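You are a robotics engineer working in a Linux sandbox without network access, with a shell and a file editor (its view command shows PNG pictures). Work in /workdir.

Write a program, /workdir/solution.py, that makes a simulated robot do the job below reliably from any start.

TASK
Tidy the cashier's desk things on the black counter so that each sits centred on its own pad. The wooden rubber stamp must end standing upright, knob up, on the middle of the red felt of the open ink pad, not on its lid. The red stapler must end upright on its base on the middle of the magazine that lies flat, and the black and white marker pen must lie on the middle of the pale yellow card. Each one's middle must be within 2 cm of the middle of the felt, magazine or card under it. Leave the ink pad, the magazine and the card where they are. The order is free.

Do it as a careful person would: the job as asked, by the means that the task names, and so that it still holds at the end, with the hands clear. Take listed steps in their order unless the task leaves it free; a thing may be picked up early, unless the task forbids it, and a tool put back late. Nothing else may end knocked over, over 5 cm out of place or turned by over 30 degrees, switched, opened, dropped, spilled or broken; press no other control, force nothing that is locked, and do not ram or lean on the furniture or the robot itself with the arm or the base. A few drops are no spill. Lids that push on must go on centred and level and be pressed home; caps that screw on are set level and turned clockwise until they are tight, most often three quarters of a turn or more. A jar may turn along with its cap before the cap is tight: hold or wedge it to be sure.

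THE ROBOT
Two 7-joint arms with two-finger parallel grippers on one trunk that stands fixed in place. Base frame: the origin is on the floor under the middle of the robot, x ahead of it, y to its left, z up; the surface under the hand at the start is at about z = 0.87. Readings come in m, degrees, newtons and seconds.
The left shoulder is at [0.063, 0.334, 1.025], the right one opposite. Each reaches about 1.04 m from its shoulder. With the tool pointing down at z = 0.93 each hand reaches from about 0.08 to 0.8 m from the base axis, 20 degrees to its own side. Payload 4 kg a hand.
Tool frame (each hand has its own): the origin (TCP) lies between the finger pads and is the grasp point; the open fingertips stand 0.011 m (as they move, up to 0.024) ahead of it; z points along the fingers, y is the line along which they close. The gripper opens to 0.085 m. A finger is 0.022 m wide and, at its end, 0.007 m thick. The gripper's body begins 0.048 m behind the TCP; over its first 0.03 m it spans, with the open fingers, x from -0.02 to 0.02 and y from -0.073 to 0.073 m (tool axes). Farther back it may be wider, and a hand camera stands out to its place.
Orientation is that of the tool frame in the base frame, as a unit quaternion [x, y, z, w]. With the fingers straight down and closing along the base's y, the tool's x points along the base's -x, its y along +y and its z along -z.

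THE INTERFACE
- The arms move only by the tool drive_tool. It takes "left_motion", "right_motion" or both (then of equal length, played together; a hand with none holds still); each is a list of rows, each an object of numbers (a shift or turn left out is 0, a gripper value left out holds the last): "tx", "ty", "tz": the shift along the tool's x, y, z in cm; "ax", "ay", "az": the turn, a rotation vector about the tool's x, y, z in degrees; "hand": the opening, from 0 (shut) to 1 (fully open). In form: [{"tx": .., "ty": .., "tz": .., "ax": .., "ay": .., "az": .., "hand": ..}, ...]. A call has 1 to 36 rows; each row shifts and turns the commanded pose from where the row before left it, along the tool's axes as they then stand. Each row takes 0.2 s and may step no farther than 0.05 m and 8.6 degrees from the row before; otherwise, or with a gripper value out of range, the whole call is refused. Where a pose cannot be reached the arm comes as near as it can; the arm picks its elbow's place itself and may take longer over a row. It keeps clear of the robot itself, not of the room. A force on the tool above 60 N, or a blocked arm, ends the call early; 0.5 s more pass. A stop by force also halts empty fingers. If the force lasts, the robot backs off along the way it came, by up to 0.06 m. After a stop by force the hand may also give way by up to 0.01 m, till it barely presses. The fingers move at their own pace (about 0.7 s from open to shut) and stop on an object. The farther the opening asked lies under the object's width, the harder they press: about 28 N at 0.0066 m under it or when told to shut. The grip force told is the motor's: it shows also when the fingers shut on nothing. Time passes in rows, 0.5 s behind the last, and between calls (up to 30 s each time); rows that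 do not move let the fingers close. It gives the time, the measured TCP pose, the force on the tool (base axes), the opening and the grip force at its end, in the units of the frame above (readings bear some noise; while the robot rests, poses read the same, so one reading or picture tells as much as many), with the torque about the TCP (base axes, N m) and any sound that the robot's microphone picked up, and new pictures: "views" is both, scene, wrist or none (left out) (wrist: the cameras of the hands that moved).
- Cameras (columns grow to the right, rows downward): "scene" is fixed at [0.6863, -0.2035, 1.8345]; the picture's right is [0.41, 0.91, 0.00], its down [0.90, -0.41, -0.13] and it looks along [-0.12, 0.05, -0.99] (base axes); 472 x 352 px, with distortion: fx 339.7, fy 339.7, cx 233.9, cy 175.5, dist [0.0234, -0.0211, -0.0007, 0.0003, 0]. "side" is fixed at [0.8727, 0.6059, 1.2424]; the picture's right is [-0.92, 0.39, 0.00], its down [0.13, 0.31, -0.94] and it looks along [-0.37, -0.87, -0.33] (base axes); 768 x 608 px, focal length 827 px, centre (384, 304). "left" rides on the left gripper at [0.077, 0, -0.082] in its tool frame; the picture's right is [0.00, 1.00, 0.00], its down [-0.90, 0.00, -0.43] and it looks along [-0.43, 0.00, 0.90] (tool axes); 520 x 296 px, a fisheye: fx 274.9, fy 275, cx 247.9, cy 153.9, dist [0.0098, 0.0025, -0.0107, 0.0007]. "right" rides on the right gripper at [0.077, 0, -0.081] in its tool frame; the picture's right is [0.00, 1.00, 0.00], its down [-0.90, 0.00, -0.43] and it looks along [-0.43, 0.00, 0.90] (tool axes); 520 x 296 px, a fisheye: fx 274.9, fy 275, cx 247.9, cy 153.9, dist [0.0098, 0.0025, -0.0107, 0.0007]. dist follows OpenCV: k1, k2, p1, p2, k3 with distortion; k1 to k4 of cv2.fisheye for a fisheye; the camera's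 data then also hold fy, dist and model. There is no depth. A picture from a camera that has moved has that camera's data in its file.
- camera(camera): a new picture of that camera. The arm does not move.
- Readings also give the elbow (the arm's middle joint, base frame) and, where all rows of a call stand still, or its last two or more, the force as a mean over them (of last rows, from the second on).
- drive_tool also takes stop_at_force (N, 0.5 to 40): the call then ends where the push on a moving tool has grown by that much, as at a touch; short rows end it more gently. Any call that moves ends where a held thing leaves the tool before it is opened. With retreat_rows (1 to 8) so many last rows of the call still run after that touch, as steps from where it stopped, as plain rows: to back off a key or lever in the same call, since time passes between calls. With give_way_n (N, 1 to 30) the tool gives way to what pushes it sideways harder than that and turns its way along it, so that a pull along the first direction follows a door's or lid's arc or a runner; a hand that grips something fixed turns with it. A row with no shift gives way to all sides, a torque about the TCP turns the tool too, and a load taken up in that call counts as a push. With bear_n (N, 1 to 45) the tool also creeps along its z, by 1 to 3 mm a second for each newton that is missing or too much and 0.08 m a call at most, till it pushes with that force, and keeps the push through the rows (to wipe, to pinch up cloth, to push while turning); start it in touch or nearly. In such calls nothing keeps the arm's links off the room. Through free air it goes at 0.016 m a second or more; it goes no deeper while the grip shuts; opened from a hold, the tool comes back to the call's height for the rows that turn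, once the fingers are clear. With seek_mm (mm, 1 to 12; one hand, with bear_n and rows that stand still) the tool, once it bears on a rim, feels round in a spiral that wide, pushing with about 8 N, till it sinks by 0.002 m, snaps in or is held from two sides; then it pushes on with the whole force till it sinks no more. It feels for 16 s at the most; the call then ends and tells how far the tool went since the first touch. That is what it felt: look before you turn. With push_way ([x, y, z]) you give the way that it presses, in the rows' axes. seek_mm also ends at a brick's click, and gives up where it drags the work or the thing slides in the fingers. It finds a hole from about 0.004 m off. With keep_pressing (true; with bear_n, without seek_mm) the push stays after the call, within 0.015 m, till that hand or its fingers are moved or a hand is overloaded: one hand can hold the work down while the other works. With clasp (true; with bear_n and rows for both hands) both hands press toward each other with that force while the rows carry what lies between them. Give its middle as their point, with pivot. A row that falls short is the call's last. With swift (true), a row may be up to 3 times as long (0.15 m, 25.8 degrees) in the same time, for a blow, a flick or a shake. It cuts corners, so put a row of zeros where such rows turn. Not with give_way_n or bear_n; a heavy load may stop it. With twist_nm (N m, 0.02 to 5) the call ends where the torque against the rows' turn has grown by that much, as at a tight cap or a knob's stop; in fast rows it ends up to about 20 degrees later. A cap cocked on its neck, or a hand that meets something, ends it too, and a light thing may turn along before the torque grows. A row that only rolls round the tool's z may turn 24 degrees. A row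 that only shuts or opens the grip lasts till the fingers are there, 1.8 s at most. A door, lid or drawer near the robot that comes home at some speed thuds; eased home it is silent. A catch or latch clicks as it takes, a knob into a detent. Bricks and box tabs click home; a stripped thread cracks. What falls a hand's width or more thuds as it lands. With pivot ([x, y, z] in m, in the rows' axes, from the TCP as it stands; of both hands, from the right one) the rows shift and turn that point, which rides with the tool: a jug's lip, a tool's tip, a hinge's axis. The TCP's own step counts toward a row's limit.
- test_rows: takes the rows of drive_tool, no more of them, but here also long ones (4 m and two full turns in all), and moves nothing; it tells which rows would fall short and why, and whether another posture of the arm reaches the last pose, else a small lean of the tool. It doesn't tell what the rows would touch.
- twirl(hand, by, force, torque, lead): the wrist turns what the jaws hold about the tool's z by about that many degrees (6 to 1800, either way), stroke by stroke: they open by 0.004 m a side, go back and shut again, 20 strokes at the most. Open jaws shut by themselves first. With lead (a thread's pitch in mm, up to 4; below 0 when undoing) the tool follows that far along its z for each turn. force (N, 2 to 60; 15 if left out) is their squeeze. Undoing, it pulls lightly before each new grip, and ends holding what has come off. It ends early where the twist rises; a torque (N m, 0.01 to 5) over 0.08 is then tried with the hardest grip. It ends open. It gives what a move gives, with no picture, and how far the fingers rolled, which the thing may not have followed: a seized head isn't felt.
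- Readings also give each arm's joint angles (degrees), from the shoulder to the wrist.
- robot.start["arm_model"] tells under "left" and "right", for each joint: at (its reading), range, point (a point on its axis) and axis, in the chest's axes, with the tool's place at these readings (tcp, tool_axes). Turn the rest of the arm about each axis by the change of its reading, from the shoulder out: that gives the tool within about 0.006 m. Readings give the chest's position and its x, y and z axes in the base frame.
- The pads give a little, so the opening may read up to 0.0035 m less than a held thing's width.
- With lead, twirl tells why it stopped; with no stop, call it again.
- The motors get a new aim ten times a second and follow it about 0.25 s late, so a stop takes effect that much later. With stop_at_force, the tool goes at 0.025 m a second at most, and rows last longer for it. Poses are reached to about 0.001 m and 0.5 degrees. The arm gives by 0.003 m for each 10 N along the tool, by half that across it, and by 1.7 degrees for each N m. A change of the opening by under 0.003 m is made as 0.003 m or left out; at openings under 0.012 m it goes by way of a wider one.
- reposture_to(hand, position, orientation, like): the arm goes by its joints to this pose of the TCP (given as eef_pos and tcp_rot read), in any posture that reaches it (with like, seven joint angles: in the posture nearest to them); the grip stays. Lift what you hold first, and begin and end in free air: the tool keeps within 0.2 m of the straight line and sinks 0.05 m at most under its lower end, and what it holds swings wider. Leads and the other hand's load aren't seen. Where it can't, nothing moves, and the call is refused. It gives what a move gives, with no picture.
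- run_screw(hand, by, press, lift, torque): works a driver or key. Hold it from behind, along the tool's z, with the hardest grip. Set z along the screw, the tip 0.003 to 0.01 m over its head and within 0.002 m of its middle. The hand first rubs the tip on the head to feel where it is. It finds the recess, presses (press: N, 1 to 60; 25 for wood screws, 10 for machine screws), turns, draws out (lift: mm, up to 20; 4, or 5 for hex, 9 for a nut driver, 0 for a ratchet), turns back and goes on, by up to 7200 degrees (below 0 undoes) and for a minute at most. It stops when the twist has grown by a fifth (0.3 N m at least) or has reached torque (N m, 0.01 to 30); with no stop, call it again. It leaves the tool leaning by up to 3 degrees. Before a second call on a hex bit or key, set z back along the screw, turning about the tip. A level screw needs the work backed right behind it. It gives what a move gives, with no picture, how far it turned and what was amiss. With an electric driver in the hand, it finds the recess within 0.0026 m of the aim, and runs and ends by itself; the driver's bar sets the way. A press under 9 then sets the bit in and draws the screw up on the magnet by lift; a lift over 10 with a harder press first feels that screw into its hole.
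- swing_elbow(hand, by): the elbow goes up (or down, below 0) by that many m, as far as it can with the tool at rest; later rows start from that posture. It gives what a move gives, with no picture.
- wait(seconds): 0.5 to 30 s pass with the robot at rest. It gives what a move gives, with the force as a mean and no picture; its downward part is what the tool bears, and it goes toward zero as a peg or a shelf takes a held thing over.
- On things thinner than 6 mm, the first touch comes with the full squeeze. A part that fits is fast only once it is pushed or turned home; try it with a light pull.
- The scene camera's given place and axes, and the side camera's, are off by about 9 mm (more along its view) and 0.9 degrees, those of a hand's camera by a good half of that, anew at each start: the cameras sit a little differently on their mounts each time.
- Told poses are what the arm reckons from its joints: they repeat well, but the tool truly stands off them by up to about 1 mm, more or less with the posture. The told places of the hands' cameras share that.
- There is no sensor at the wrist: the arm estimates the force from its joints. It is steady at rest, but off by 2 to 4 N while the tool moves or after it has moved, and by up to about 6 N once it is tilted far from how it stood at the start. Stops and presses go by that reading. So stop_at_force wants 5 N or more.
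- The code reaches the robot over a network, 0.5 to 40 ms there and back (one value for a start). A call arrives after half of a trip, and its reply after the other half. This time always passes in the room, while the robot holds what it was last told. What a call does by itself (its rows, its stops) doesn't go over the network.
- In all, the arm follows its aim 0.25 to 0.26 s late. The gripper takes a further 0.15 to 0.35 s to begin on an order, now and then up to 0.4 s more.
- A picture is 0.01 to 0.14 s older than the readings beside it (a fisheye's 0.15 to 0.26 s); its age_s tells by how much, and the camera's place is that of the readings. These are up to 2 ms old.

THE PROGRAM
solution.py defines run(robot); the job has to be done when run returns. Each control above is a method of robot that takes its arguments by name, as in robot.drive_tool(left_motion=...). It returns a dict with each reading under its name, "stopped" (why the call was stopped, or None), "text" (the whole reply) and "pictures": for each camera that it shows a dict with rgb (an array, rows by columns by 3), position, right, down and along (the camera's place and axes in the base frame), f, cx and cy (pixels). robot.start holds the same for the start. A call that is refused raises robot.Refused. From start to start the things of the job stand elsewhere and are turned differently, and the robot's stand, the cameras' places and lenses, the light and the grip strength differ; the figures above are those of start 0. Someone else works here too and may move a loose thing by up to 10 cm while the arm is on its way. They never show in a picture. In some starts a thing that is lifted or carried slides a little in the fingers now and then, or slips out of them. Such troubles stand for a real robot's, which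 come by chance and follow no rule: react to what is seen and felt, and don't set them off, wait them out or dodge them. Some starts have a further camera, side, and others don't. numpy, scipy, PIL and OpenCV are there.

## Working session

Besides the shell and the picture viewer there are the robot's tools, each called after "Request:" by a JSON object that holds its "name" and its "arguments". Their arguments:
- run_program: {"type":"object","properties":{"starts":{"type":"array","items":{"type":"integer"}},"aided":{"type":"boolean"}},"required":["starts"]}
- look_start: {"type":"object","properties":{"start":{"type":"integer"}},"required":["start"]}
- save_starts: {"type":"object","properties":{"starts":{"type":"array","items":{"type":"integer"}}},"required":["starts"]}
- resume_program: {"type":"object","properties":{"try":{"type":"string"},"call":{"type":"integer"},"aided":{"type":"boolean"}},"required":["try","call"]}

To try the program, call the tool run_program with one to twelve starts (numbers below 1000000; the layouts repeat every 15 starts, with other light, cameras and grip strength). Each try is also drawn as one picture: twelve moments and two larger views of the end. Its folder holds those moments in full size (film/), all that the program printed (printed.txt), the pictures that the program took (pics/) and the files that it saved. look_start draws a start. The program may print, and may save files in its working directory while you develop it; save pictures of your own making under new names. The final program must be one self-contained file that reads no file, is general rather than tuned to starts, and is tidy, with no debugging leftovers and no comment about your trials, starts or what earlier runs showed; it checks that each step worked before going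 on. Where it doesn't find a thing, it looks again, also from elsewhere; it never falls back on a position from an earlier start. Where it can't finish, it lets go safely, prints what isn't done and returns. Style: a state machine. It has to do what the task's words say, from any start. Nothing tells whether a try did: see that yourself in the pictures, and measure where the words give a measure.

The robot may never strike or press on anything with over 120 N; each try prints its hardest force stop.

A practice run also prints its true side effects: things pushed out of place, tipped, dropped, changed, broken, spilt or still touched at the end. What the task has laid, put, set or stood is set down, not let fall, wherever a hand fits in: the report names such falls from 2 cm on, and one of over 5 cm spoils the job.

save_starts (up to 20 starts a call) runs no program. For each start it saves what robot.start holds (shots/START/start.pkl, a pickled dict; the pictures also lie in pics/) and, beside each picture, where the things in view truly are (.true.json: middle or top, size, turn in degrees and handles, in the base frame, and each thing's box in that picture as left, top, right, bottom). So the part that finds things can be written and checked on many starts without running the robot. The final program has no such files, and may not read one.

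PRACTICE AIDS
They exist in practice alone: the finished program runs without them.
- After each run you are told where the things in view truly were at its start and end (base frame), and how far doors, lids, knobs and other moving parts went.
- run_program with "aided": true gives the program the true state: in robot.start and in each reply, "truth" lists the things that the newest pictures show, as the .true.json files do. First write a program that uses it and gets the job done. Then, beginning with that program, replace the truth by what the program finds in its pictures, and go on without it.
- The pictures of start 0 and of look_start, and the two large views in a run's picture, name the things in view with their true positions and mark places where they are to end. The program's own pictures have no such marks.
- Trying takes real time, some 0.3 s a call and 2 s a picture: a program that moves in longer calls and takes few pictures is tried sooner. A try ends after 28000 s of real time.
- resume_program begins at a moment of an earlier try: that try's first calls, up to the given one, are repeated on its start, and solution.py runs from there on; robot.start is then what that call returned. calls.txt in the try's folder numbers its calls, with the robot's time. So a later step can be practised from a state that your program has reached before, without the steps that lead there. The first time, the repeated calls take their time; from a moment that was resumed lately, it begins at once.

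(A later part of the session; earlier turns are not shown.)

```bash
cd /workdir && ls && wc -l src/* && cat runs/011_start10/trace.txt | cut -c1-220 | head -150
```

```text
build.sh
cal0.py
cal1.py
col.py
cold.py
core.py
d.py
dev.py
e.py
ed.py
ev.py
exlib.py
geo.py
hf.py
kin.py
mfit.py
mk.py
mont.py
pics
rp.py
runs
shots
sl.py
solution.py
src
start0
t1.py
tmp
tr.py
  351 src/1_models.py
  508 src/2_vision.py
  193 src/3_plan.py
  314 src/4_job.py
 1366 total
== PREPARE t=153.0
   r 7 -> 0.3802 -0.1060 1.2108 -56 -24 -0 gap 0.0141 F -1.1 -0.1 -0.5 J 23 20 -48 63 37 114 -114  
   l 2 -> 0.3204 0.3604 1.2100 -0 -0 0 gap 0.0624 F 1.1 0.7 -0.9 J -12 -6 -5 82 -0 104 8  
   l 2 -> 0.3193 0.3602 1.2102 -0 -0 0 gap 0.0624 F 1.1 0.3 -0.1 J -12 -6 -5 82 -0 104 8  
   r 13 -> 0.3197 -0.3602 1.2106 0 0 0 gap 0.0141 F 0.2 0.6 -0.5 J -16 -6 -8 82 -1 104 8  
   r 2 -> 0.3197 -0.3596 1.2095 -0 0 -0 gap 0.0141 F -0.1 0.5 -1.2 J -16 -6 -8 82 -0 104 8  
== SURVEY t=161.1
   l 12 -> 0.5814 0.0411 1.1984 0 -25 0 gap 0.0624 F -0.3 -2.0 0.0 J 26 27 -21 50 26 86 -41  
   l 4 -> 0.5813 0.0413 1.1985 0 -25 0 gap 0.0851 F -0.3 -2.1 0.3 J 26 27 -21 50 26 86 -41  
   look0 stamp LOST | stapl LOST | marke e-11,1,-1 q99 s72 | card e-7,1,-1 q100 s78 | magaz e-6,-1,-0 q96 s100 | ink p e-10,4,-1 q95 s62
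   l 16 -> 0.5809 0.0201 1.0804 80 -10 -5 gap 0.0851 F -0.8 -0.2 0.1 J 34 45 -6 35 16 101 -115  
   l 29 -> 0.5798 0.0002 1.0803 -100 -10 5 gap 0.0851 F 1.7 -0.2 0.4 J 11 44 -48 46 26 89 55  
   l 18 -> 0.3195 0.3601 1.2106 0 -0 0 gap 0.0851 F -1.6 0.9 -0.1 J -34 -6 -22 81 -2 104 11  
   r 9 -> 0.5805 -0.2501 1.2008 -0 -25 -0 gap 0.0141 F -0.8 -0.3 1.1 J -1 13 -17 70 11 74 -16  
   r 4 -> 0.5802 -0.2504 1.2009 -0 -25 -0 gap 0.0851 F -0.1 -0.3 2.0 J -1 13 -17 70 11 74 -16  
   look3 stamp e-3,0,2 q98 s77 | stapl e-26,-4,2 q98 s100 TIPPED | marke e-8,3,1 q100 s76 | card e-7,1,-1 q70 s5 | magaz e-8,6,-0 q100 s100 | ink p e-5,1,-1 q100 s53
   r 19 -> 0.5792 -0.0994 1.0805 100 -10 -5 gap 0.0851 F -0.2 -0.3 0.1 J 1 35 -38 59 13 83 67  
   r 29 -> 0.5808 -0.1193 1.0802 -80 -10 5 gap 0.0851 F -0.4 0.0 0.7 J 32 34 8 54 7 90 -105  
   look5 stamp e2,-1,7 q87 s88 | stapl e-16,-5,2 q98 s100 TIPPED | marke e-2,0,1 q100 s76 | card e-0,0,0 q100 s100 | magaz e0,1,0 q99 s100 | ink p e1,-0,-1 q100 s54
== CHOOSE t=206.2
   plan stapler right pick 0.434 -0.139 0.909 -70.411 0.000 -0.000 gap 0.071 set 0.520 -0.089 0.910 -0.000 0.000 65.000 cost 3.62 stop True cpu 1.5
== APPROACH t=206.2
   r 8 -> 0.4332 -0.1387 0.9891 -71 0 -0 gap 0.0851 F 0.1 0.0 -0.2 J 28 18 1 95 -0 67 -97 | [0.45, -0.197, 0.889] y108.0 t91 foot 0.869 
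   look6 stamp e2,-1,7 q98 s76 | stapl e-16,-5,2 q99 s85 TIPPED | marke e-2,0,1 q100 s75 | card e-0,0,0 q100 s100 | magaz e0,1,0 q100 s100 | ink p e1,-0,-1 q100 s54
   plan stapler right pick 0.434 -0.139 0.909 109.589 0.000 -0.000 gap 0.071 set 0.616 -0.031 0.910 45.000 0.000 -65.000 cost 4.92 stop True cpu 2.0
== APPROACH t=215.3
   r 31 -> 0.4337 -0.1389 0.9885 109 0 0 gap 0.0851 F -0.1 -0.4 0.7 J 4 22 -33 94 13 68 70 | [0.45, -0.197, 0.889] y108.0 t91 foot 0.869 
   look7 stamp e2,-1,7 q97 s76 | stapl e-16,-5,2 q96 s100 TIPPED | marke e-2,0,1 q93 s75 | card e-0,0,0 q100 s96 | magaz e0,1,0 q100 s100 | ink p e1,-0,-1 q100 s54
   plan stapler right pick 0.434 -0.139 0.909 109.589 0.000 -0.000 gap 0.071 set 0.616 -0.031 0.910 45.000 0.000 -65.000 cost 4.43 stop True cpu 1.9
== GRIP t=225.1
   r 4 -> 0.4339 -0.1388 0.9888 110 0 0 gap 0.0710 F -0.4 -1.2 0.5 J 3 22 -33 94 13 68 71 | [0.45, -0.197, 0.889] y108.0 t91 foot 0.869 
   r 8 -> 0.4341 -0.1388 0.9586 109 0 0 gap 0.0710 F -1.1 -1.2 0.9 J 4 24 -32 98 14 63 69 | [0.45, -0.197, 0.889] y108.0 t91 foot 0.869 
   look8 stamp e2,-1,7 q98 s76 | stapl e-16,-6,0 q98 s100 TIPPED | marke e-2,0,1 q94 s75 | card e-0,0,0 q100 s96 | magaz e0,1,0 q100 s100 | ink p e1,-0,-1 q100 s54
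   r 12 -> 0.4344 -0.1387 0.9086 109 -0 -0 gap 0.0710 F 1.2 0.4 1.2 J 5 28 -31 103 16 54 67 | [0.45, -0.197, 0.889] y108.0 t91 foot 0.869 
   look9 stamp e2,-1,7 q98 s76 | stapl e-16,-6,0 q95 s65 TIPPED | marke e-2,0,1 q98 s75 | card e-0,0,0 q100 s98 | magaz e0,1,0 q100 s100 | ink p e1,-0,-1 q100 s54
   r 4 -> 0.4351 -0.1385 0.9099 109 -0 -0 gap 0.0464 F 1.9 -0.6 2.7 J 5 27 -31 103 16 54 67 | [0.449, -0.198, 0.889] y109.0 t91 foot 0.869 
== LIFT t=238.8
   r 5 -> 0.4346 -0.1385 0.9446 109 -0 -0 gap 0.0464 F -1.2 -0.6 -4.0 J 4 25 -32 99 14 60 69 | [0.448, -0.198, 0.924] y109.0 t92 foot 0.904 
   look10 stamp e2,-1,7 q98 s76 | marke e-2,0,1 q95 s75 | card e-0,0,0 q100 s95 | magaz e0,1,0 q100 s100 | ink p e1,-0,-1 q100 s54
== CARRY t=241.5
   r 20 -> 0.6159 -0.0307 0.9458 45 0 -65 gap 0.0464 F -2.6 -1.6 -1.9 J 60 57 11 68 57 78 -32 | [0.583, -0.085, 0.93] y45.0 t27 foot 0.907 
   look11 stamp e1,-4,6 q94 s92 | marke e-2,0,1 q100 s75 | card e-0,0,0 q100 s99 | magaz e0,1,0 q100 s91 | ink p e1,-0,-1 q82 s52
== CARRY t=249.0
   r 2 -> 0.6161 -0.0317 0.9449 45 -0 -65 gap 0.0464 F -2.6 -0.1 -1.4 J 60 57 11 68 56 78 -32 | [0.583, -0.086, 0.929] y44.0 t27 foot 0.905 
== SET_DOWN t=250.3
   r 17 -> 0.6159 -0.0318 0.9090 45 0 -65 gap 0.0464 F -1.4 -0.5 -0.3 J 60 60 11 68 56 76 -35 | [0.583, -0.086, 0.893] y45.0 t27 foot 0.87 
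== RELEASE t=254.2
   r 4 -> 0.6180 -0.0338 0.9133 45 -0 -65 gap 0.0595 F -1.2 -2.9 4.7 J 59 60 12 68 57 76 -35 | [0.583, -0.085, 0.892] y45.0 t26 foot 0.87 
   r 7 -> 0.5646 0.0196 0.9429 45 -0 -65 gap 0.0608 F -1.0 -0.4 -0.5 J 65 59 9 63 54 85 -33 | [0.573, -0.076, 0.886] y48.0 t0 foot 0.87 
   look12 stamp e1,-4,6 q90 s100 | stapl e2,-3,1 q96 s100 | marke e-2,0,1 q99 s75 | card e-0,0,0 q100 s96 | magaz e0,1,0 q100 s100 | ink p LOST
== CHOOSE t=259.1
== SEARCH t=259.1
   r 24 -> 0.5805 -0.2492 1.2001 0 -25 -0 gap 0.0608 F -0.8 -1.1 0.0 J 16 12 6 70 4 73 -10 | [0.573, -0.076, 0.886] y48.0 t0 foot 0.87 
   r 4 -> 0.5804 -0.2480 1.2000 0 -25 -0 gap 0.0851 F -0.7 -0.9 0.3 J 16 12 6 70 4 74 -11 | [0.573, -0.076, 0.886] y48.0 t0 foot 0.87 
   look13 stamp e1,-4,6 q90 s77 | stapl e1,2,-0 q99 s100 | marke e-2,0,1 q100 s75 | card e-0,0,0 q100 s100 | magaz e0,1,0 q100 s100 | ink p e1,-0,-0 q100 s52
== CHOOSE t=268.9
   plan stapler left pick 0.573 -0.075 0.925 47.651 -16.000 -0.000 gap 0.062 set 0.730 0.131 0.932 0.351 -16.000 -0.000 cost 1.63 stop False cpu 0.2
== APPROACH t=268.9
   r 9 -> 0.3195 -0.3592 1.2095 -0 0 0 gap 0.0851 F 0.3 1.0 -0.3 J 6 -6 11 82 1 104 4 | [0.573, -0.076, 0.886] y48.0 t0 foot 0.87 
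   l 21 -> 0.5579 -0.0913 1.0034 48 -16 -0 gap 0.0851 F -0.7 -0.7 0.9 J 42 56 -22 30 34 99 -99 | [0.573, -0.076, 0.886] y48.0 t0 foot 0.87 
   look14 stamp e3,-4,5 q79 s81 | stapl e1,2,-0 q99 s100 | marke e-2,0,1 q99 s75 | card e-0,0,0 q100 s100 | magaz e0,1,0 q100 s100 | ink p e1,-0,-0 q99 s56
   plan stapler left pick 0.573 -0.075 0.925 47.651 -16.000 -0.000 gap 0.062 set 0.730 0.131 0.932 0.351 -16.000 -0.000 cost 1.14 stop False cpu 1.9
== GRIP t=278.0
   l 4 -> 0.5578 -0.0912 1.0037 48 -16 -0 gap 0.0624 F -0.7 -0.6 0.6 J 42 56 -22 30 34 99 -99 | [0.573, -0.076, 0.886] y48.0 t0 foot 0.87 
   l 8 -> 0.5641 -0.0853 0.9741 48 -16 -0 gap 0.0624 F -0.8 -0.1 0.4 J 41 55 -22 36 34 94 -100 | [0.573, -0.076, 0.886] y48.0 t0 foot 0.87 
   look15 stamp e3,-4,5 q80 s77 | stapl e1,2,-0 q99 s100 | marke e-2,0,1 q99 s75 | card e-0,0,0 q100 s100 | magaz e0,1,0 q100 s100 | ink p e1,-0,-0 q98 s56
   l 12 -> 0.5734 -0.0739 0.9252 48 -16 -0 gap 0.0624 F -0.8 0.0 0.2 J 38 56 -24 44 35 86 -104 | [0.573, -0.076, 0.886] y48.0 t0 foot 0.87 
   look16 stamp e3,-4,5 q94 s77 | stapl e1,2,-0 q99 s84 | marke e-2,0,1 q99 s75 | card e-0,0,0 q100 s93 | magaz e0,1,0 q100 s100 | ink p e1,-0,-0 q94 s53
   l 4 -> 0.5727 -0.0746 0.9257 48 -16 0 gap 0.0355 F 0.7 0.2 -0.6 J 38 56 -23 43 35 87 -104 | [0.572, -0.075, 0.886] y48.0 t0 foot 0.87 
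== LIFT t=293.2
   l 5 -> 0.5730 -0.0747 0.9606 48 -16 0 gap 0.0355 F 0.3 0.4 -3.7 J 39 56 -23 38 35 92 -101 | [0.572, -0.076, 0.921] y48.0 t0 foot 0.905 
   look17 stamp e3,-4,5 q80 s77 | marke e-2,0,1 q99 s75 | card e-0,0,0 q100 s100 | magaz e0,1,0 q100 s100 | ink p e1,-0,-0 q97 s57
== CARRY t=295.9
   l 15 -> 0.6258 -0.0051 0.9629 32 -16 -0 gap 0.0000 F -0.2 -0.4 -0.1 J 28 50 -26 51 36 80 -82 | [0.593, -0.048, 0.886] y41.0 t0 foot 0.87 stopped in row 6 (left hand): the held thing left the tool; the commanded pose i
   !! Setback('stopped in row 6 (left hand): the held thing left the tool; the commanded pose is now the measured one')
== RECOVER t=297.8
   l 4 -> 0.6259 -0.0047 0.9628 32 -16 -0 gap 0.0141 F -0.2 -0.7 0.1 J 28 50 -26 51 36 80 -82 | [0.593, -0.048, 0.886] y41.0 t0 foot 0.87 
   l 5 -> 0.6137 -0.0121 1.0107 32 -16 -0 gap 0.0141 F 1.1 0.4 0.2 J 30 48 -26 45 35 87 -80 | [0.593, -0.048, 0.886] y41.0 t0 foot 0.87 
   look18 stamp e3,-4,5 q81 s77 | stapl e-33,48,-8 q73 s52 TIPPED | marke e-2,0,1 q100 s75 | card e-0,0,0 q100 s6 | magaz e0,1,0 q100 s84 | ink p e1,-0,-0 q98 s56
== CHOOSE t=302.2
   plan stapler left pick 0.623 0.014 0.909 33.047 0.000 -0.000 gap 0.071 set 0.560 -0.111 0.910 0.000 0.000 -65.000 cost 3.88 stop True cpu 2.8
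== APPROACH t=302.2
   l 6 -> 0.6224 0.0139 0.9890 33 0 0 gap 0.0141 F -0.6 0.2 0.2 J 21 55 -30 34 24 95 -71 | [0.593, -0.048, 0.886] y41.0 t0 foot 0.87 
   look19 stamp e3,-4,5 q83 s77 | stapl e1,1,1 q96 s62 | marke e-2,0,1 q99 s75 | card e-0,0,0 q100 s100 | magaz e0,1,0 q99 s47 | ink p e1,-0,-0 q83 s57
   plan stapler left pick 0.594 -0.048 0.925 41.572 -16.000 -0.000 gap 0.062 set 0.730 0.131 0.932 0.351 -16.000 -0.000 cost 1.07 stop False cpu 0.8
== APPROACH t=309.0
   l 9 -> 0.5769 -0.0627 1.0015 42 -16 -0 gap 0.0141 F -0.2 -0.6 -0.7 J 38 52 -23 39 34 93 -93 | [0.593, -0.048, 0.886] y41.0 t0 foot 0.87 
   look20 stamp e3,-4,5 q84 s77 | stapl e1,1,1 q100 s81 | marke e-2,0,1 q99 s75 | card e-0,0,0 q100 s100 | magaz e0,1,0 q100 s100 | ink p e1,-0,-0 q99 s55
   plan stapler left pick 0.594 -0.048 0.925 41.572 -16.000 -0.000 gap 0.062 set 0.730 0.131 0.932 0.351 -16.000 -0.000 cost 0.59 stop False cpu 0.5
== GRIP t=313.2
   l 4 -> 0.5774 -0.0624 1.0016 42 -16 -0 gap 0.0614 F -0.3 -0.7 -0.3 J 38 52 -23 38 34 93 -93 | [0.593, -0.048, 0.886] y41.0 t0 foot 0.87 
   l 8 -> 0.5835 -0.0570 0.9739 42 -16 -0 gap 0.0614 F -0.8 -0.5 1.2 J 37 52 -23 42 34 89 -94 | [0.593, -0.048, 0.886] y41.0 t0 foot 0.87 
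   look21 stamp e3,-4,5 q80 s77 | stapl e1,1,1 q100 s100 | marke e-2,0,1 q99 s75 | card e-0,0,0 q100 s50 | magaz e0,1,0 q100 s100 | ink p e1,-0,-0 q97 s57
   l 12 -> 0.5937 -0.0478 0.9243 42 -16 0 gap 0.0614 F -0.8 -0.1 0.8 J 35 54 -22 48 34 81 -95 | [0.593, -0.048, 0.886] y41.0 t0 foot 0.87 
   look22 stamp e3,-4,5 q94 s77 | stapl e1,1,1 q100 s85 | marke e-2,0,1 q99 s75 | card e-0,0,0 q99 s34 | magaz e0,1,0 q100 s99 | ink p e1,-0,-0 q86 s53
   l 4 -> 0.5935 -0.0480 0.9246 42 -16 -0 gap 0.0352 F -1.5 -0.5 1.3 J 35 54 -22 49 34 81 -96 | [0.593, -0.048, 0.886] y42.0 t0 foot 0.87 
== LIFT t=326.1
   l 5 -> 0.5939 -0.0480 0.9615 42 -16 -0 gap 0.0352 F 0.0 -0.1 -3.3 J 35 53 -22 44 33 86 -93 | [0.593, -0.048, 0.923] y42.0 t0 foot 0.906 
   look23 stamp e3,-4,5 q82 s77 | marke e-2,0,1 q99 s75 | card e-0,0,0 q100 s59 | magaz e0,1,0 q100 s98 | ink p e1,-0,-0 q95 s58
== CARRY t=328.8
   l 13 -> 0.6912 0.0803 0.9644 12 -16 0 gap 0.0000 F -0.8 -0.7 0.7 J 14 49 -31 54 36 73 -53 | [0.657, 0.036, 0.893] y21.0 t0 foot 0.877 stopped in row 10 (left hand): the held thing left the tool; the commanded pose is 
   !! Setback('stopped in row 10 (left hand): the held thing left the tool; the commanded pose is now the measured one')
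== RECOVER t=331.6
   l 4 -> 0.6912 0.0804 0.9644 12 -16 0 gap 0.0141 F -0.7 -0.8 0.7 J 14 49 -31 54 36 73 -53 | [0.657, 0.036, 0.893] y21.0 t0 foot 0.877 
   l 5 -> 0.6785 0.0773 1.0103 12 -16 -0 gap 0.0141 F -0.9 -1.4 0.0 J 15 46 -31 50 34 78 -52 | [0.657, 0.036, 0.893] y21.0 t0 foot 0.877 
   look24 stamp e3,-4,5 q95 s77 | stapl e4,3,-179 q97 s55 | marke e-2,0,1 q100 s75 | card e-0,0,0 q100 s100 | magaz e0,-0,0 q96 s75 | ink p e1,-0,-0 q97 s53
== CHOOSE t=336.1
   plan stapler left pick 0.655 0.036 0.932 22.201 -16.000 -0.000 gap 0.062 set 0.724 0.131 0.932 0.351 -16.000 -0.000 cost 0.80 stop False cpu 0.2
== APPROACH t=336.1
   l 5 -> 0.6349 0.0284 1.0100 22 -16 -0 gap 0.0141 F 0.0 1.2 -0.3 J 23 45 -27 52 34 80 -68 | [0.657, 0.036, 0.893] y21.0 t0 foot 0.877 
   look25 stamp e3,-4,5 q92 s77 | stapl e0,0,0 q99 s82 | marke e-2,0,1 q100 s75 | card e-0,0,0 q100 s75 | magaz e0,-0,0 q99 s65 | ink p e1,-0,-0 q97 s56
   plan stapler left pick 0.657 0.036 0.932 21.242 -16.000 -0.000 gap 0.062 set 0.730 0.131 0.932 0.351 -16.000 -0.000 cost 0.48 stop False cpu 0.6
== GRIP t=339.3
   l 4 -> 0.6349 0.0285 1.0100 22 -16 -0 gap 0.0621 F -0.2 1.4 -0.2 J 23 45 -27 52 34 80 -68 | [0.657, 0.036, 0.893] y21.0 t0 foot 0.877 
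   l 8 -> 0.6439 0.0305 0.9803 21 -16 0 gap 0.0621 F 0.8 -1.4 0.7 J 22 47 -27 54 34 77 -68 | [0.657, 0.036, 0.893] y21.0 t0 foot 0.877 
   look26 stamp e3,-4,5 q95 s77 | stapl e0,0,0 q99 s100 | marke e-2,0,1 q100 s75 | card e-0,0,0 q100 s89 | magaz e0,-0,0 q99 s64 | ink p e1,-0,-0 q96 s53
   l 12 -> 0.6566 0.0363 0.9325 21 -16 -0 gap 0.0621 F 0.0 -0.1 0.8 J 21 50 -27 58 36 70 -69 | [0.657, 0.036, 0.893] y21.0 t0 foot 0.877 
   look27 stamp e3,-4,5 q95 s77 | stapl e0,0,0 q99 s85 | marke e-2,0,1 q100 s75 | card e-0,0,0 q100 s98 | magaz e0,-0,0 q98 s65 | ink p e1,-0,-0 q100 s53
   l 4 -> 0.6563 0.0361 0.9327 21 -16 -0 gap 0.0352 F -0.7 -0.3 0.6 J 21 50 -27 58 36 70 -69 | [0.657, 0.036, 0.893] y21.0 t0 foot 0.877 
== LIFT t=352.1
   l 5 -> 0.6567 0.0357 0.9673 21 -16 -0 gap 0.0147 F -0.6 0.2 0.6 J 21 48 -27 54 35 75 -67 | [0.657, 0.036, 0.893] y21.0 t0 foot 0.877 stopped in row 5 (left hand): the held thing left the tool; the commanded pose is no
   !! Setback('stopped in row 5 (left hand): the held thing left the tool; the commanded pose is now the measured one')
== RECOVER t=353.5
== LIFT t=353.5
   l 2 -> 0.6567 0.0357 0.9673 21 -16 -0 gap 0.0000 F 0.0 0.1 0.3 J 21 48 -27 54 35 75 -67 | [0.657, 0.036, 0.893] y21.0 t0 foot 0.877 
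   !! Setback('the stapler has slipped out of the fingers')
== RECOVER t=355.6
   l 4 -> 0.6567 0.0357 0.9673 21 -16 -0 gap 0.0141 F -0.1 0.0 0.4 J 21 48 -27 54 35 75 -67 | [0.657, 0.036, 0.893] y21.0 t0 foot 0.877 
   l 4 -> 0.6446 0.0314 1.0107 21 -16 -0 gap 0.0141 F 0.1 0.2 0.7 J 22 46 -27 50 34 80 -66 | [0.657, 0.036, 0.893] y21.0 t0 foot 0.877 
   look29 stamp e3,-4,5 q90 s77 | stapl e0,-0,-0 q99 s77 | marke e-2,0,1 q100 s75 | card e-0,0,0 q100 s88 | magaz e0,-0,0 q99 s63 | ink p e1,-0,-0 q97 s55
== CHOOSE t=359.9
   plan stapler left pick 0.657 0.036 0.932 20.819 -16.000 -0.000 gap 0.062 set 0.730 0.131 0.932 0.351 -16.000 -0.000 cost 0.48 stop False cpu 0.2
== APPROACH t=359.9
   l 2 -> 0.6363 0.0272 1.0099 21 -16 -0 gap 0.0141 F 0.5 -1.2 0.9 J 23 45 -27 52 34 80 -67 | [0.657, 0.036, 0.893] y21.0 t0 foot 0.877 
   look30 stamp e3,-4,5 q89 s77 | stapl e0,-0,-0 q99 s81 | marke e-2,0,1 q100 s75 | card e-0,0,0 q100 s78 | magaz e0,-0,0 q99 s65 | ink p e1,-0,-0 q96 s55
   plan stapler left pick 0.657 0.036 0.932 20.819 -16.000 -0.000 gap 0.062 set 0.730 0.131 0.932 0.351 -16.000 -0.000 cost 0.46 stop False cpu 0.5
== GRIP t=362.4
   l 4 -> 0.6366 0.0277 1.0094 21 -16 -0 gap 0.0621 F 0.5 -1.2 1.1 J 23 45 -27 52 34 80 -67 | [0.657, 0.036, 0.893] y21.0 t0 foot 0.877 
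   l 8 -> 0.6440 0.0304 0.9803 21 -16 0 gap 0.0621 F -0.8 -0.3 -0.2 J 22 47 -27 54 34 77 -67 | [0.657, 0.036, 0.893] y21.0 t0 foot 0.877 
   look31 stamp e3,-4,5 q95 s77 | stapl e0,-0,-0 q99 s100 | marke e-2,0,1 q99 s75 | card e-0,0,0 q100 s90 | magaz e0,-0,0 q99 s63 | ink p e1,-0,-0 q94 s53
   l 12 -> 0.6571 0.0354 0.9317 21 -16 -0 gap 0.0621 F -1.9 -0.3 0.5 J 22 50 -25 58 35 70 -69 | [0.657, 0.036, 0.893] y21.0 t0 foot 0.877 
   look32 stamp e3,-4,5 q95 s77 | stapl e0,-0,-0 q99 s84 | marke e-2,0,1 q100 s75 | card e-0,0,0 q100 s97 | magaz e0,-0,0 q98 s65 | ink p e1,-0,-0 q100 s53
   l 4 -> 0.6567 0.0353 0.9320 21 -16 -0 gap 0.0352 F -2.0 -0.5 0.2 J 22 49 -25 58 35 70 -69 | [0.657, 0.035, 0.893] y21.0 t0 foot 0.877 
== LIFT t=374.8
   l 5 -> 0.6570 0.0353 0.9676 21 -16 -0 gap 0.0352 F 0.0 0.0 -2.1 J 21 48 -27 54 35 75 -67 | [0.658, 0.036, 0.929] y21.0 t0 foot 0.912 
   look33 stamp e3,-4,5 q95 s77 | marke e-2,0,1 q100 s75 | card e-0,0,0 q100 s98 | magaz e-1,-0,0 q99 s59 | ink p e1,-0,-0 q88 s53
== CARRY t=377.5
   l 8 -> 0.7304 0.1310 0.9677 0 -16 -0 gap 0.0243 F -0.5 -0.5 0.1 J 6 51 -33 51 34 71 -34 | [0.725, 0.128, 0.893] y1.0 t0 foot 0.877 stopped in row 8 (left hand): the held thing left the tool; the commanded pose is now 
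   !! Setback('stopped in row 8 (left hand): the held thing left the tool; the commanded pose is now the measured one')
== RECOVER t=380.1
```

```bash
cd /workdir && cat src/1_models.py
```

```text
"""Put the stamp on the ink pad's felt, the stapler on the magazine and the marker on the card.

The cameras are calibrated against each other on the print that lies on the counter. Things are
found by fitting the outlines of simple solid models to colour maps. A state machine moves one
thing at a time, looks again before each grip and each setting down, and measures the result.

Lengths are in metres and angles in degrees. A frame is a 4 x 4 matrix; a pose of the tool is
[x, y, z, heading, pitch, roll], where the heading is the side on which the hand's camera sits.
"""
import itertools
from dataclasses import dataclass
from enum import Enum, auto

import cv2
import numpy as np
from scipy import ndimage, optimize, stats
from scipy.spatial.transform import Rotation

COUNTER_Z = 0.87
FULL_GAP = 0.085
SIDE = {"right": -1, "left": 1}
OTHER = {"right": "left", "left": "right"}


class Setback(Exception):
    """A step did not work out."""


# ---------------------------------------------------------------------------------- geometry

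def frame(x=0.0, y=0.0, z=0.0, yaw=0.0, pitch=0.0, roll=0.0):
    """Frames from a shift and turns about z, y and x; the arguments may be arrays."""
    values = np.stack(np.broadcast_arrays(x, y, z, yaw, pitch, roll), axis=-1)
    rows = values.reshape(-1, 6)
    frames = np.tile(np.eye(4), (len(rows), 1, 1))
    frames[:, :3, 3] = rows[:, :3]
    frames[:, :3, :3] = Rotation.from_euler("ZYX", rows[:, 3:], degrees=True).as_matrix()
    return frames.reshape(values.shape[:-1] + (4, 4))


UPRIGHT = frame()
FINGERS_DOWN = frame(roll=180)


def tool_frame(poses):
    return frame(*np.moveaxis(np.asarray(poses, float), -1, 0)) @ FINGERS_DOWN


def carried(frames, points):
    """Points given in a frame (or in each of many), in the frame's parent."""
    return points @ np.swapaxes(frames[..., :3, :3], -1, -2) + frames[..., None, :3, 3]


def inverse(frames):
    return np.linalg.inv(frames)


def length(vectors):
    return np.linalg.norm(vectors, axis=-1)


def angle(cosine):
    return np.degrees(np.arccos(np.clip(cosine, -1, 1)))


def yaw_of(frames):
    return np.degrees(np.arctan2(frames[..., 1, 0], frames[..., 0, 0]))


def tilt_of(frames):
    return angle(frames[..., 2, 2])


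def alike(a, b, shift, turn):
    """Whether two frames agree within a distance and an angle."""
    step = inverse(a) @ b
    return length(step[:3, 3]) <= shift and angle((np.trace(step[:3, :3]) - 1) / 2) <= turn


def combinations(*axes):
    return np.array(list(itertools.product(*axes)), float)


# ---------------------------------------------------------------------------------- the things

def block(half_x, half_y, bottom, top, x=0.0, y=0.0):
    return combinations((x - half_x, x + half_x), (y - half_y, y + half_y), (bottom, top))


def lathed(*profile):
    """Points of a body that is round about z, from (height, radius) pairs."""
    turns = np.linspace(0, 2 * np.pi, 16, endpoint=False)
    return np.array([(r * np.cos(t), r * np.sin(t), z) for z, r in profile for t in turns])


def rod(start, end, radius, height):
    return lathed((start, radius), (end, radius))[:, ::-1] + (0, 0, height)


def lofted(*sections):
    """Points of a body along x with a rounded back, from (x, half width, bottom, top)."""
    return np.array([(x, side * y, z) for x, half, bottom, top in sections for side in (-1, 1)
                     for y, z in ((half, bottom), (half, top - 0.007), (half - 0.006, top))])


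@dataclass(eq=False)
class Thing:
    """A model of a thing, with its origin under its middle and x along its length."""
    name: str
    parts: list                 # (colour or None, points of a convex part); the first is the main
    solids: list                # (corners of a box, radius by which it is padded)
    top: float = 0.0            # a pad's surface
    rests: tuple = (UPRIGHT,)   # the ways in which it can stand or lie
    confusable: tuple = (0,)    # turns under which it looks much the same

    @property
    def colours(self):
        return list(dict.fromkeys(colour for colour, _ in self.parts if colour))

    @property
    def radius(self):
        return max(length(points[:, :2]).max() for _, points in self.parts)

    def rest_of(self, place):
        return max(self.rests, key=lambda rest: rest[2, :3] @ place[2, :3])

    def distance(self, points):
        """From points in the thing's own frame to its solids."""
        gaps = []
        for corners, padding in self.solids:
            outside = np.maximum(corners.min(0) - points, points - corners.max(0))
            gaps.append(length(np.maximum(outside, 0)) - padding)
        return np.min(gaps, axis=0)

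    def spheres(self):
        """Rows of [x, y, z, radius] that fill its solids."""
        return np.vstack([
            combinations(*(np.linspace(low, high, int(np.ceil((high - low) / 0.02)) + 1)
                           for low, high in zip(corners.min(0), corners.max(0))), [padding])
            for corners, padding in self.solids])


MAGAZINE = Thing("magazine", [("printed", block(0.13, 0.0975, 0.001, 0.007))],
                 [(block(0.13, 0.0975, 0, 0.007), 0)], top=0.007)
CARD = Thing("card", [("pale", block(0.0635, 0.038, 0, 0.0004))],
             [(block(0.0635, 0.038, 0, 0.0004), 0)], top=0.0004)
INK_PAD = Thing("ink pad",
                [("red", block(0.05, 0.031, 0.013, 0.014)),
                 (None, block(0.055, 0.036, 0, 0.016)),
                 (None, block(0.055, 0.036, 0, 0.008, y=0.072))],
                [(block(0.055, 0.036, 0, 0.016), 0), (block(0.055, 0.036, 0, 0.01, y=0.072), 0)],
                top=0.014)
STAMP = Thing("stamp",
              [("wood", block(0.03, 0.015, 0.003, 0.018)),
               ("wood", lathed((0.018, 0.0085), (0.038, 0.008))),
               ("wood", lathed((0.038, 0.008), (0.058, 0.0157), (0.067, 0.0145), (0.074, 0.008),
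                               (0.078, 0.002)))],
              [(block(0.031, 0.016, 0, 0.02), 0), (block(0, 0, 0.02, 0.05), 0.009),
               (block(0, 0, 0.06, 0.063), 0.015)],
              confusable=(0, 90, 180, 270),
              rests=(UPRIGHT, frame(y=0.03, z=0.016, roll=90), frame(x=-0.03, z=0.036, pitch=110)))
STAPLER = Thing("stapler",
                [("red", lofted((-0.068, 0.01, 0.047, 0.055), (-0.062, 0.0165, 0.047, 0.059),
                                (-0.015, 0.018, 0.041, 0.059), (0.066, 0.0165, 0.032, 0.044),
                                (0.07, 0.014, 0.032, 0.042))),
                 (None, block(0.075, 0.019, 0, 0.008)),
                 (None, block(0.065, 0.013, 0.008, 0.035))],
                [(block(0.075, 0.019, 0, 0.04), 0), (block(0.05, 0.018, 0.04, 0.058, x=-0.017), 0)],
                confusable=(0, 180),
                rests=(UPRIGHT, frame(y=0.04, z=0.019, roll=90), frame(y=-0.04, z=0.019, roll=-90)))
MARKER = Thing("marker",
               [("pale", rod(-0.058, 0.022, 0.0078, 0.0115)),
                ("black", rod(0.022, 0.0675, 0.009, 0.01)),
                (None, rod(-0.0675, 0.022, 0.0085, 0.009))],
               [(block(0.06, 0, 0.009, 0.009), 0.009)], confusable=(0, 180))

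PADS = (MAGAZINE, INK_PAD, CARD)
PAD_OF = {STAMP: INK_PAD, STAPLER: MAGAZINE, MARKER: CARD}


# ---------------------------------------------------------------------------------- the robot

def fingertip(gap):
    """How far the fingertips stand ahead of the TCP."""
    return np.interp(gap, (0.017, 0.034, 0.051, 0.068, 0.085), (0.024, 0.023, 0.0205, 0.0168, 0.011))


def hand_spheres(gap):
    """Rows of [x, y, z, radius] in the tool's frame that fill the hand and its wrist."""
    tip, half = fingertip(gap), gap / 2
    finger = [combinations((-0.007, 0, 0.007), [half + 0.0045],
                           tip - np.linspace(0.0045, 0.036, 6), [0.0045])]
    for x in (-0.008, 0.008):
        knuckle = (x, half + 0.016, tip - 0.051, 0.012)
        finger.append(np.linspace(knuckle, (x, 0.048 + 0.15 * gap, -0.066, 0.012), 4))
        finger.append(np.linspace((x, half + 0.008, tip - 0.046, 0.011), (x, 0.012, -0.06, 0.012), 4))
    finger = np.vstack(finger)
    body = [(0, 0, -0.068, 0.02), (0, 0, -0.105, 0.042), (-0.04, 0, -0.105, 0.022),
            (0.055, 0, -0.11, 0.015), (0.082, 0, -0.093, 0.024)]
    return np.vstack([finger, finger * (1, -1, 1, 1), body,
                      combinations([0.055], (-0.03, 0, 0.03), [-0.15], [0.025]),
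                      combinations([0], [0], np.linspace(-0.14, -0.31, 6), [0.05])])


def moved_spheres(frames, spheres):
    return np.column_stack([carried(frames, spheres[:, :3]), spheres[:, 3]])


def steps_along(path, step, turn):
    """Poses along a path of poses, which ease out of and into each corner."""
    poses = [path[0]]
    for start, end in zip(path, path[1:]):
        count = max(length((end - start)[:3]) / step, np.abs(end - start)[3:].sum() / turn)
        if count > 0.01:
            pace = np.r_[0.4, np.ones(int(np.ceil(max(count - 0.8, 0)))), 0.4]
            poses.extend(start + np.outer(np.cumsum(pace) / pace.sum(), end - start))
    return np.array(poses)


class Arm:
    """What one arm can reach with its elbow up."""

    def __init__(self, hand, start):
        model = start["arm_model"][hand]
        points = np.array(model["point"] + [model["tcp"]])[[1, 3, 5, 7]]
        self.hand = hand
        self.shoulder = start["chest position"] + points[0] @ start["chest axes"]
        self.upper_arm, self.forearm, self.wrist_to_tcp = length(np.diff(points, axis=0))
        self.parked = np.array([0.32, SIDE[hand] * 0.36, COUNTER_Z + 0.34, 0, 0, 0])

    def posture(self, frames):
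        """The wrist's place from the shoulder, and the angles of the three wrist joints."""
        across, along = frames[..., :3, :2], frames[..., :3, 2]
        wrist = frames[..., :3, 3] - self.wrist_to_tcp * along - self.shoulder
        span = length(wrist)
        droop = angle((span ** 2 + self.forearm ** 2 - self.upper_arm ** 2) / (2 * span * self.forearm))
        forearm = frame(yaw=np.degrees(np.arctan2(wrist[..., 1], wrist[..., 0])),
                        pitch=angle(wrist[..., 2] / span) - 90 + droop)[..., :3, :3]
        ahead, left, up = np.moveaxis(np.einsum("...ij,...i->...j", forearm, along), -1, 0)
        x, y = np.moveaxis(np.einsum("...ij,...i->...j", across, forearm[..., 0]), -1, 0)
        return wrist, np.degrees(np.arctan2(left, -up)), angle(ahead), np.degrees(np.arctan2(y, x))

    def margins(self, frames):
        """How far inside each of the arm's limits frames are: 1 is ample and below 0 is outside."""
        wrist, twist, bend, spin = self.posture(frames)
        span = length(wrist)
        links = [frames[..., :2, 3]] + [(self.shoulder + s * wrist)[..., :2] for s in (0.6, 0.8, 1)]
        from_other_hand = length(np.array(links) - self.parked[:2] * (1, -1)).min(axis=0)
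        return np.array([(0.718 - span) / 0.03, (span - 0.3) / 0.05,
                         (length(wrist[..., :2]) - 0.2) / 0.05, (from_other_hand - 0.2) / 0.05,
                         (100 - np.abs(twist)) / 20, (bend - 22) / 15, (111 - bend) / 8,
                         (158 - np.abs(spin)) / 25])

    def strain(self, frames):
        """0 for easy frames, more near the arm's limits and infinite beyond them."""
        margins = self.margins(frames)
        return np.where(margins.min(axis=0) < 0, np.inf, (np.maximum(1 - margins, 0) ** 2).sum(axis=0))

    def pose(self, frames, spin=None):
        """Tool frames as poses, with the heading that the last joint's range allows."""
        wrist, _, _, own_spin = self.posture(frames)
        middle = np.degrees(np.arctan2(wrist[..., 1], wrist[..., 0]))
        middle = middle + (own_spin if spin is None else spin)
        upright = frames @ FINGERS_DOWN
        angles = [(yaw_of(upright) - middle + 180) % 360 - 180 + middle,
                  angle(upright[..., 2, 0]) - 90,
                  np.degrees(np.arctan2(upright[..., 2, 1], upright[..., 2, 2]))]
        return np.concatenate([frames[..., :3, 3], np.stack(angles, axis=-1)], axis=-1)


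class Driver:
    """Moves the robot and keeps its latest readings."""

    ROW_TIME = 0.2
    ROW_TURN = 7.0
    ROWS_PER_CALL = 36
    SETTLING_ROWS = [{"tx": 0.0}] * 3

    def __init__(self, robot):
        self.robot = robot
        self.reading = robot.start
        self.arms = {hand: Arm(hand, robot.start) for hand in SIDE}
        self.mounts = {camera: np.eye(4) for camera in ("scene", *SIDE)}

    def frame(self, hand):
        tool = frame(*self.reading[f"{hand}_eef_pos"])
        tool[:3, :3] = Rotation.from_quat(self.reading[f"{hand}_tcp_rot"]).as_matrix()
        return tool

    def pose(self, hand):
        spin = -SIDE[hand] * self.reading[f"{hand}_joint angles"][6]
        return self.arms[hand].pose(self.frame(hand), spin)

    def gap(self, hand):
        return self.reading[f"{hand}_finger_gap"]

    def is_shut(self, hand):
        return self.reading[f"{hand}_grip_force"] > 3 or self.gap(hand) < 0.005

    def spheres(self):
        """Both arms and hands as they stand."""
        spheres = []
        for hand, arm in self.arms.items():
            tool = self.frame(hand)
            joints = [arm.shoulder - (0, 0, 0.25), arm.shoulder, self.reading[f"{hand}_elbow"],
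                      tool[:3, 3] - arm.wrist_to_tcp * tool[:3, 2]]
            spheres += [np.linspace([*a, 0.055], [*b, 0.055], 12) for a, b in zip(joints, joints[1:])]
            spheres.append(moved_spheres(tool, hand_spheres(self.gap(hand))))
        return np.vstack(spheres)

    def play(self, hand, rows, **options):
        """Run rows, and tell why they were stopped, if they were."""
        for first in range(0, len(rows), self.ROWS_PER_CALL):
            motion = {f"{hand}_motion": rows[first:first + self.ROWS_PER_CALL]}
            self.reading = self.robot.drive_tool(**motion, **options)
            if self.reading["stopped"]:
                return self.reading["stopped"].strip()
        return None

    def follow(self, hand, path, speed, **options):
        """Go through poses, and tell why the tool was stopped, if it was."""
        frames = tool_frame(steps_along([self.pose(hand), *path], speed * self.ROW_TIME, self.ROW_TURN))
        rows = []
        for step in inverse(frames[:-1]) @ frames[1:]:
            values = np.r_[100 * step[:3, 3], Rotation.from_matrix(step[:3, :3]).as_rotvec(degrees=True)]
            rows.append(dict(zip(("tx", "ty", "tz", "ax", "ay", "az"), values.tolist())))
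        return self.play(hand, rows, **options)

    def move(self, hand, path, speed=0.2, **options):
        """Go through poses, and make sure that the last one is reached."""
        stopped = self.follow(hand, path, speed, **options)
        if stopped or not alike(self.frame(hand), tool_frame(path[-1]), 0.008, 4):
            raise Setback(stopped or f"the {hand} hand fell short of its aim")

    def set_gap(self, hand, gap):
        self.play(hand, [{"hand": min(gap / FULL_GAP, 1.0)}] + self.SETTLING_ROWS)

    def raise_elbow(self, hand):
        """Bring the arm into its plain posture, with the tool where it is."""
        if abs(self.reading[f"{hand}_joint angles"][2]) > 25:
            self.reading = self.robot.reposture_to(
                hand=hand, position=self.reading[f"{hand}_eef_pos"],
                orientation=self.reading[f"{hand}_tcp_rot"], like=[0, 10, 0, 70, 0, 100, 0])

    def look(self, hand):
        """Views of the scene camera and this hand's camera, once the arm has come to rest."""
        self.play(hand, self.SETTLING_ROWS, views="both")
        robot = self.spheres()
        return [View(name, self.reading["pictures"][name], self.mounts[name], robot) for name in ("scene", hand)]
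```

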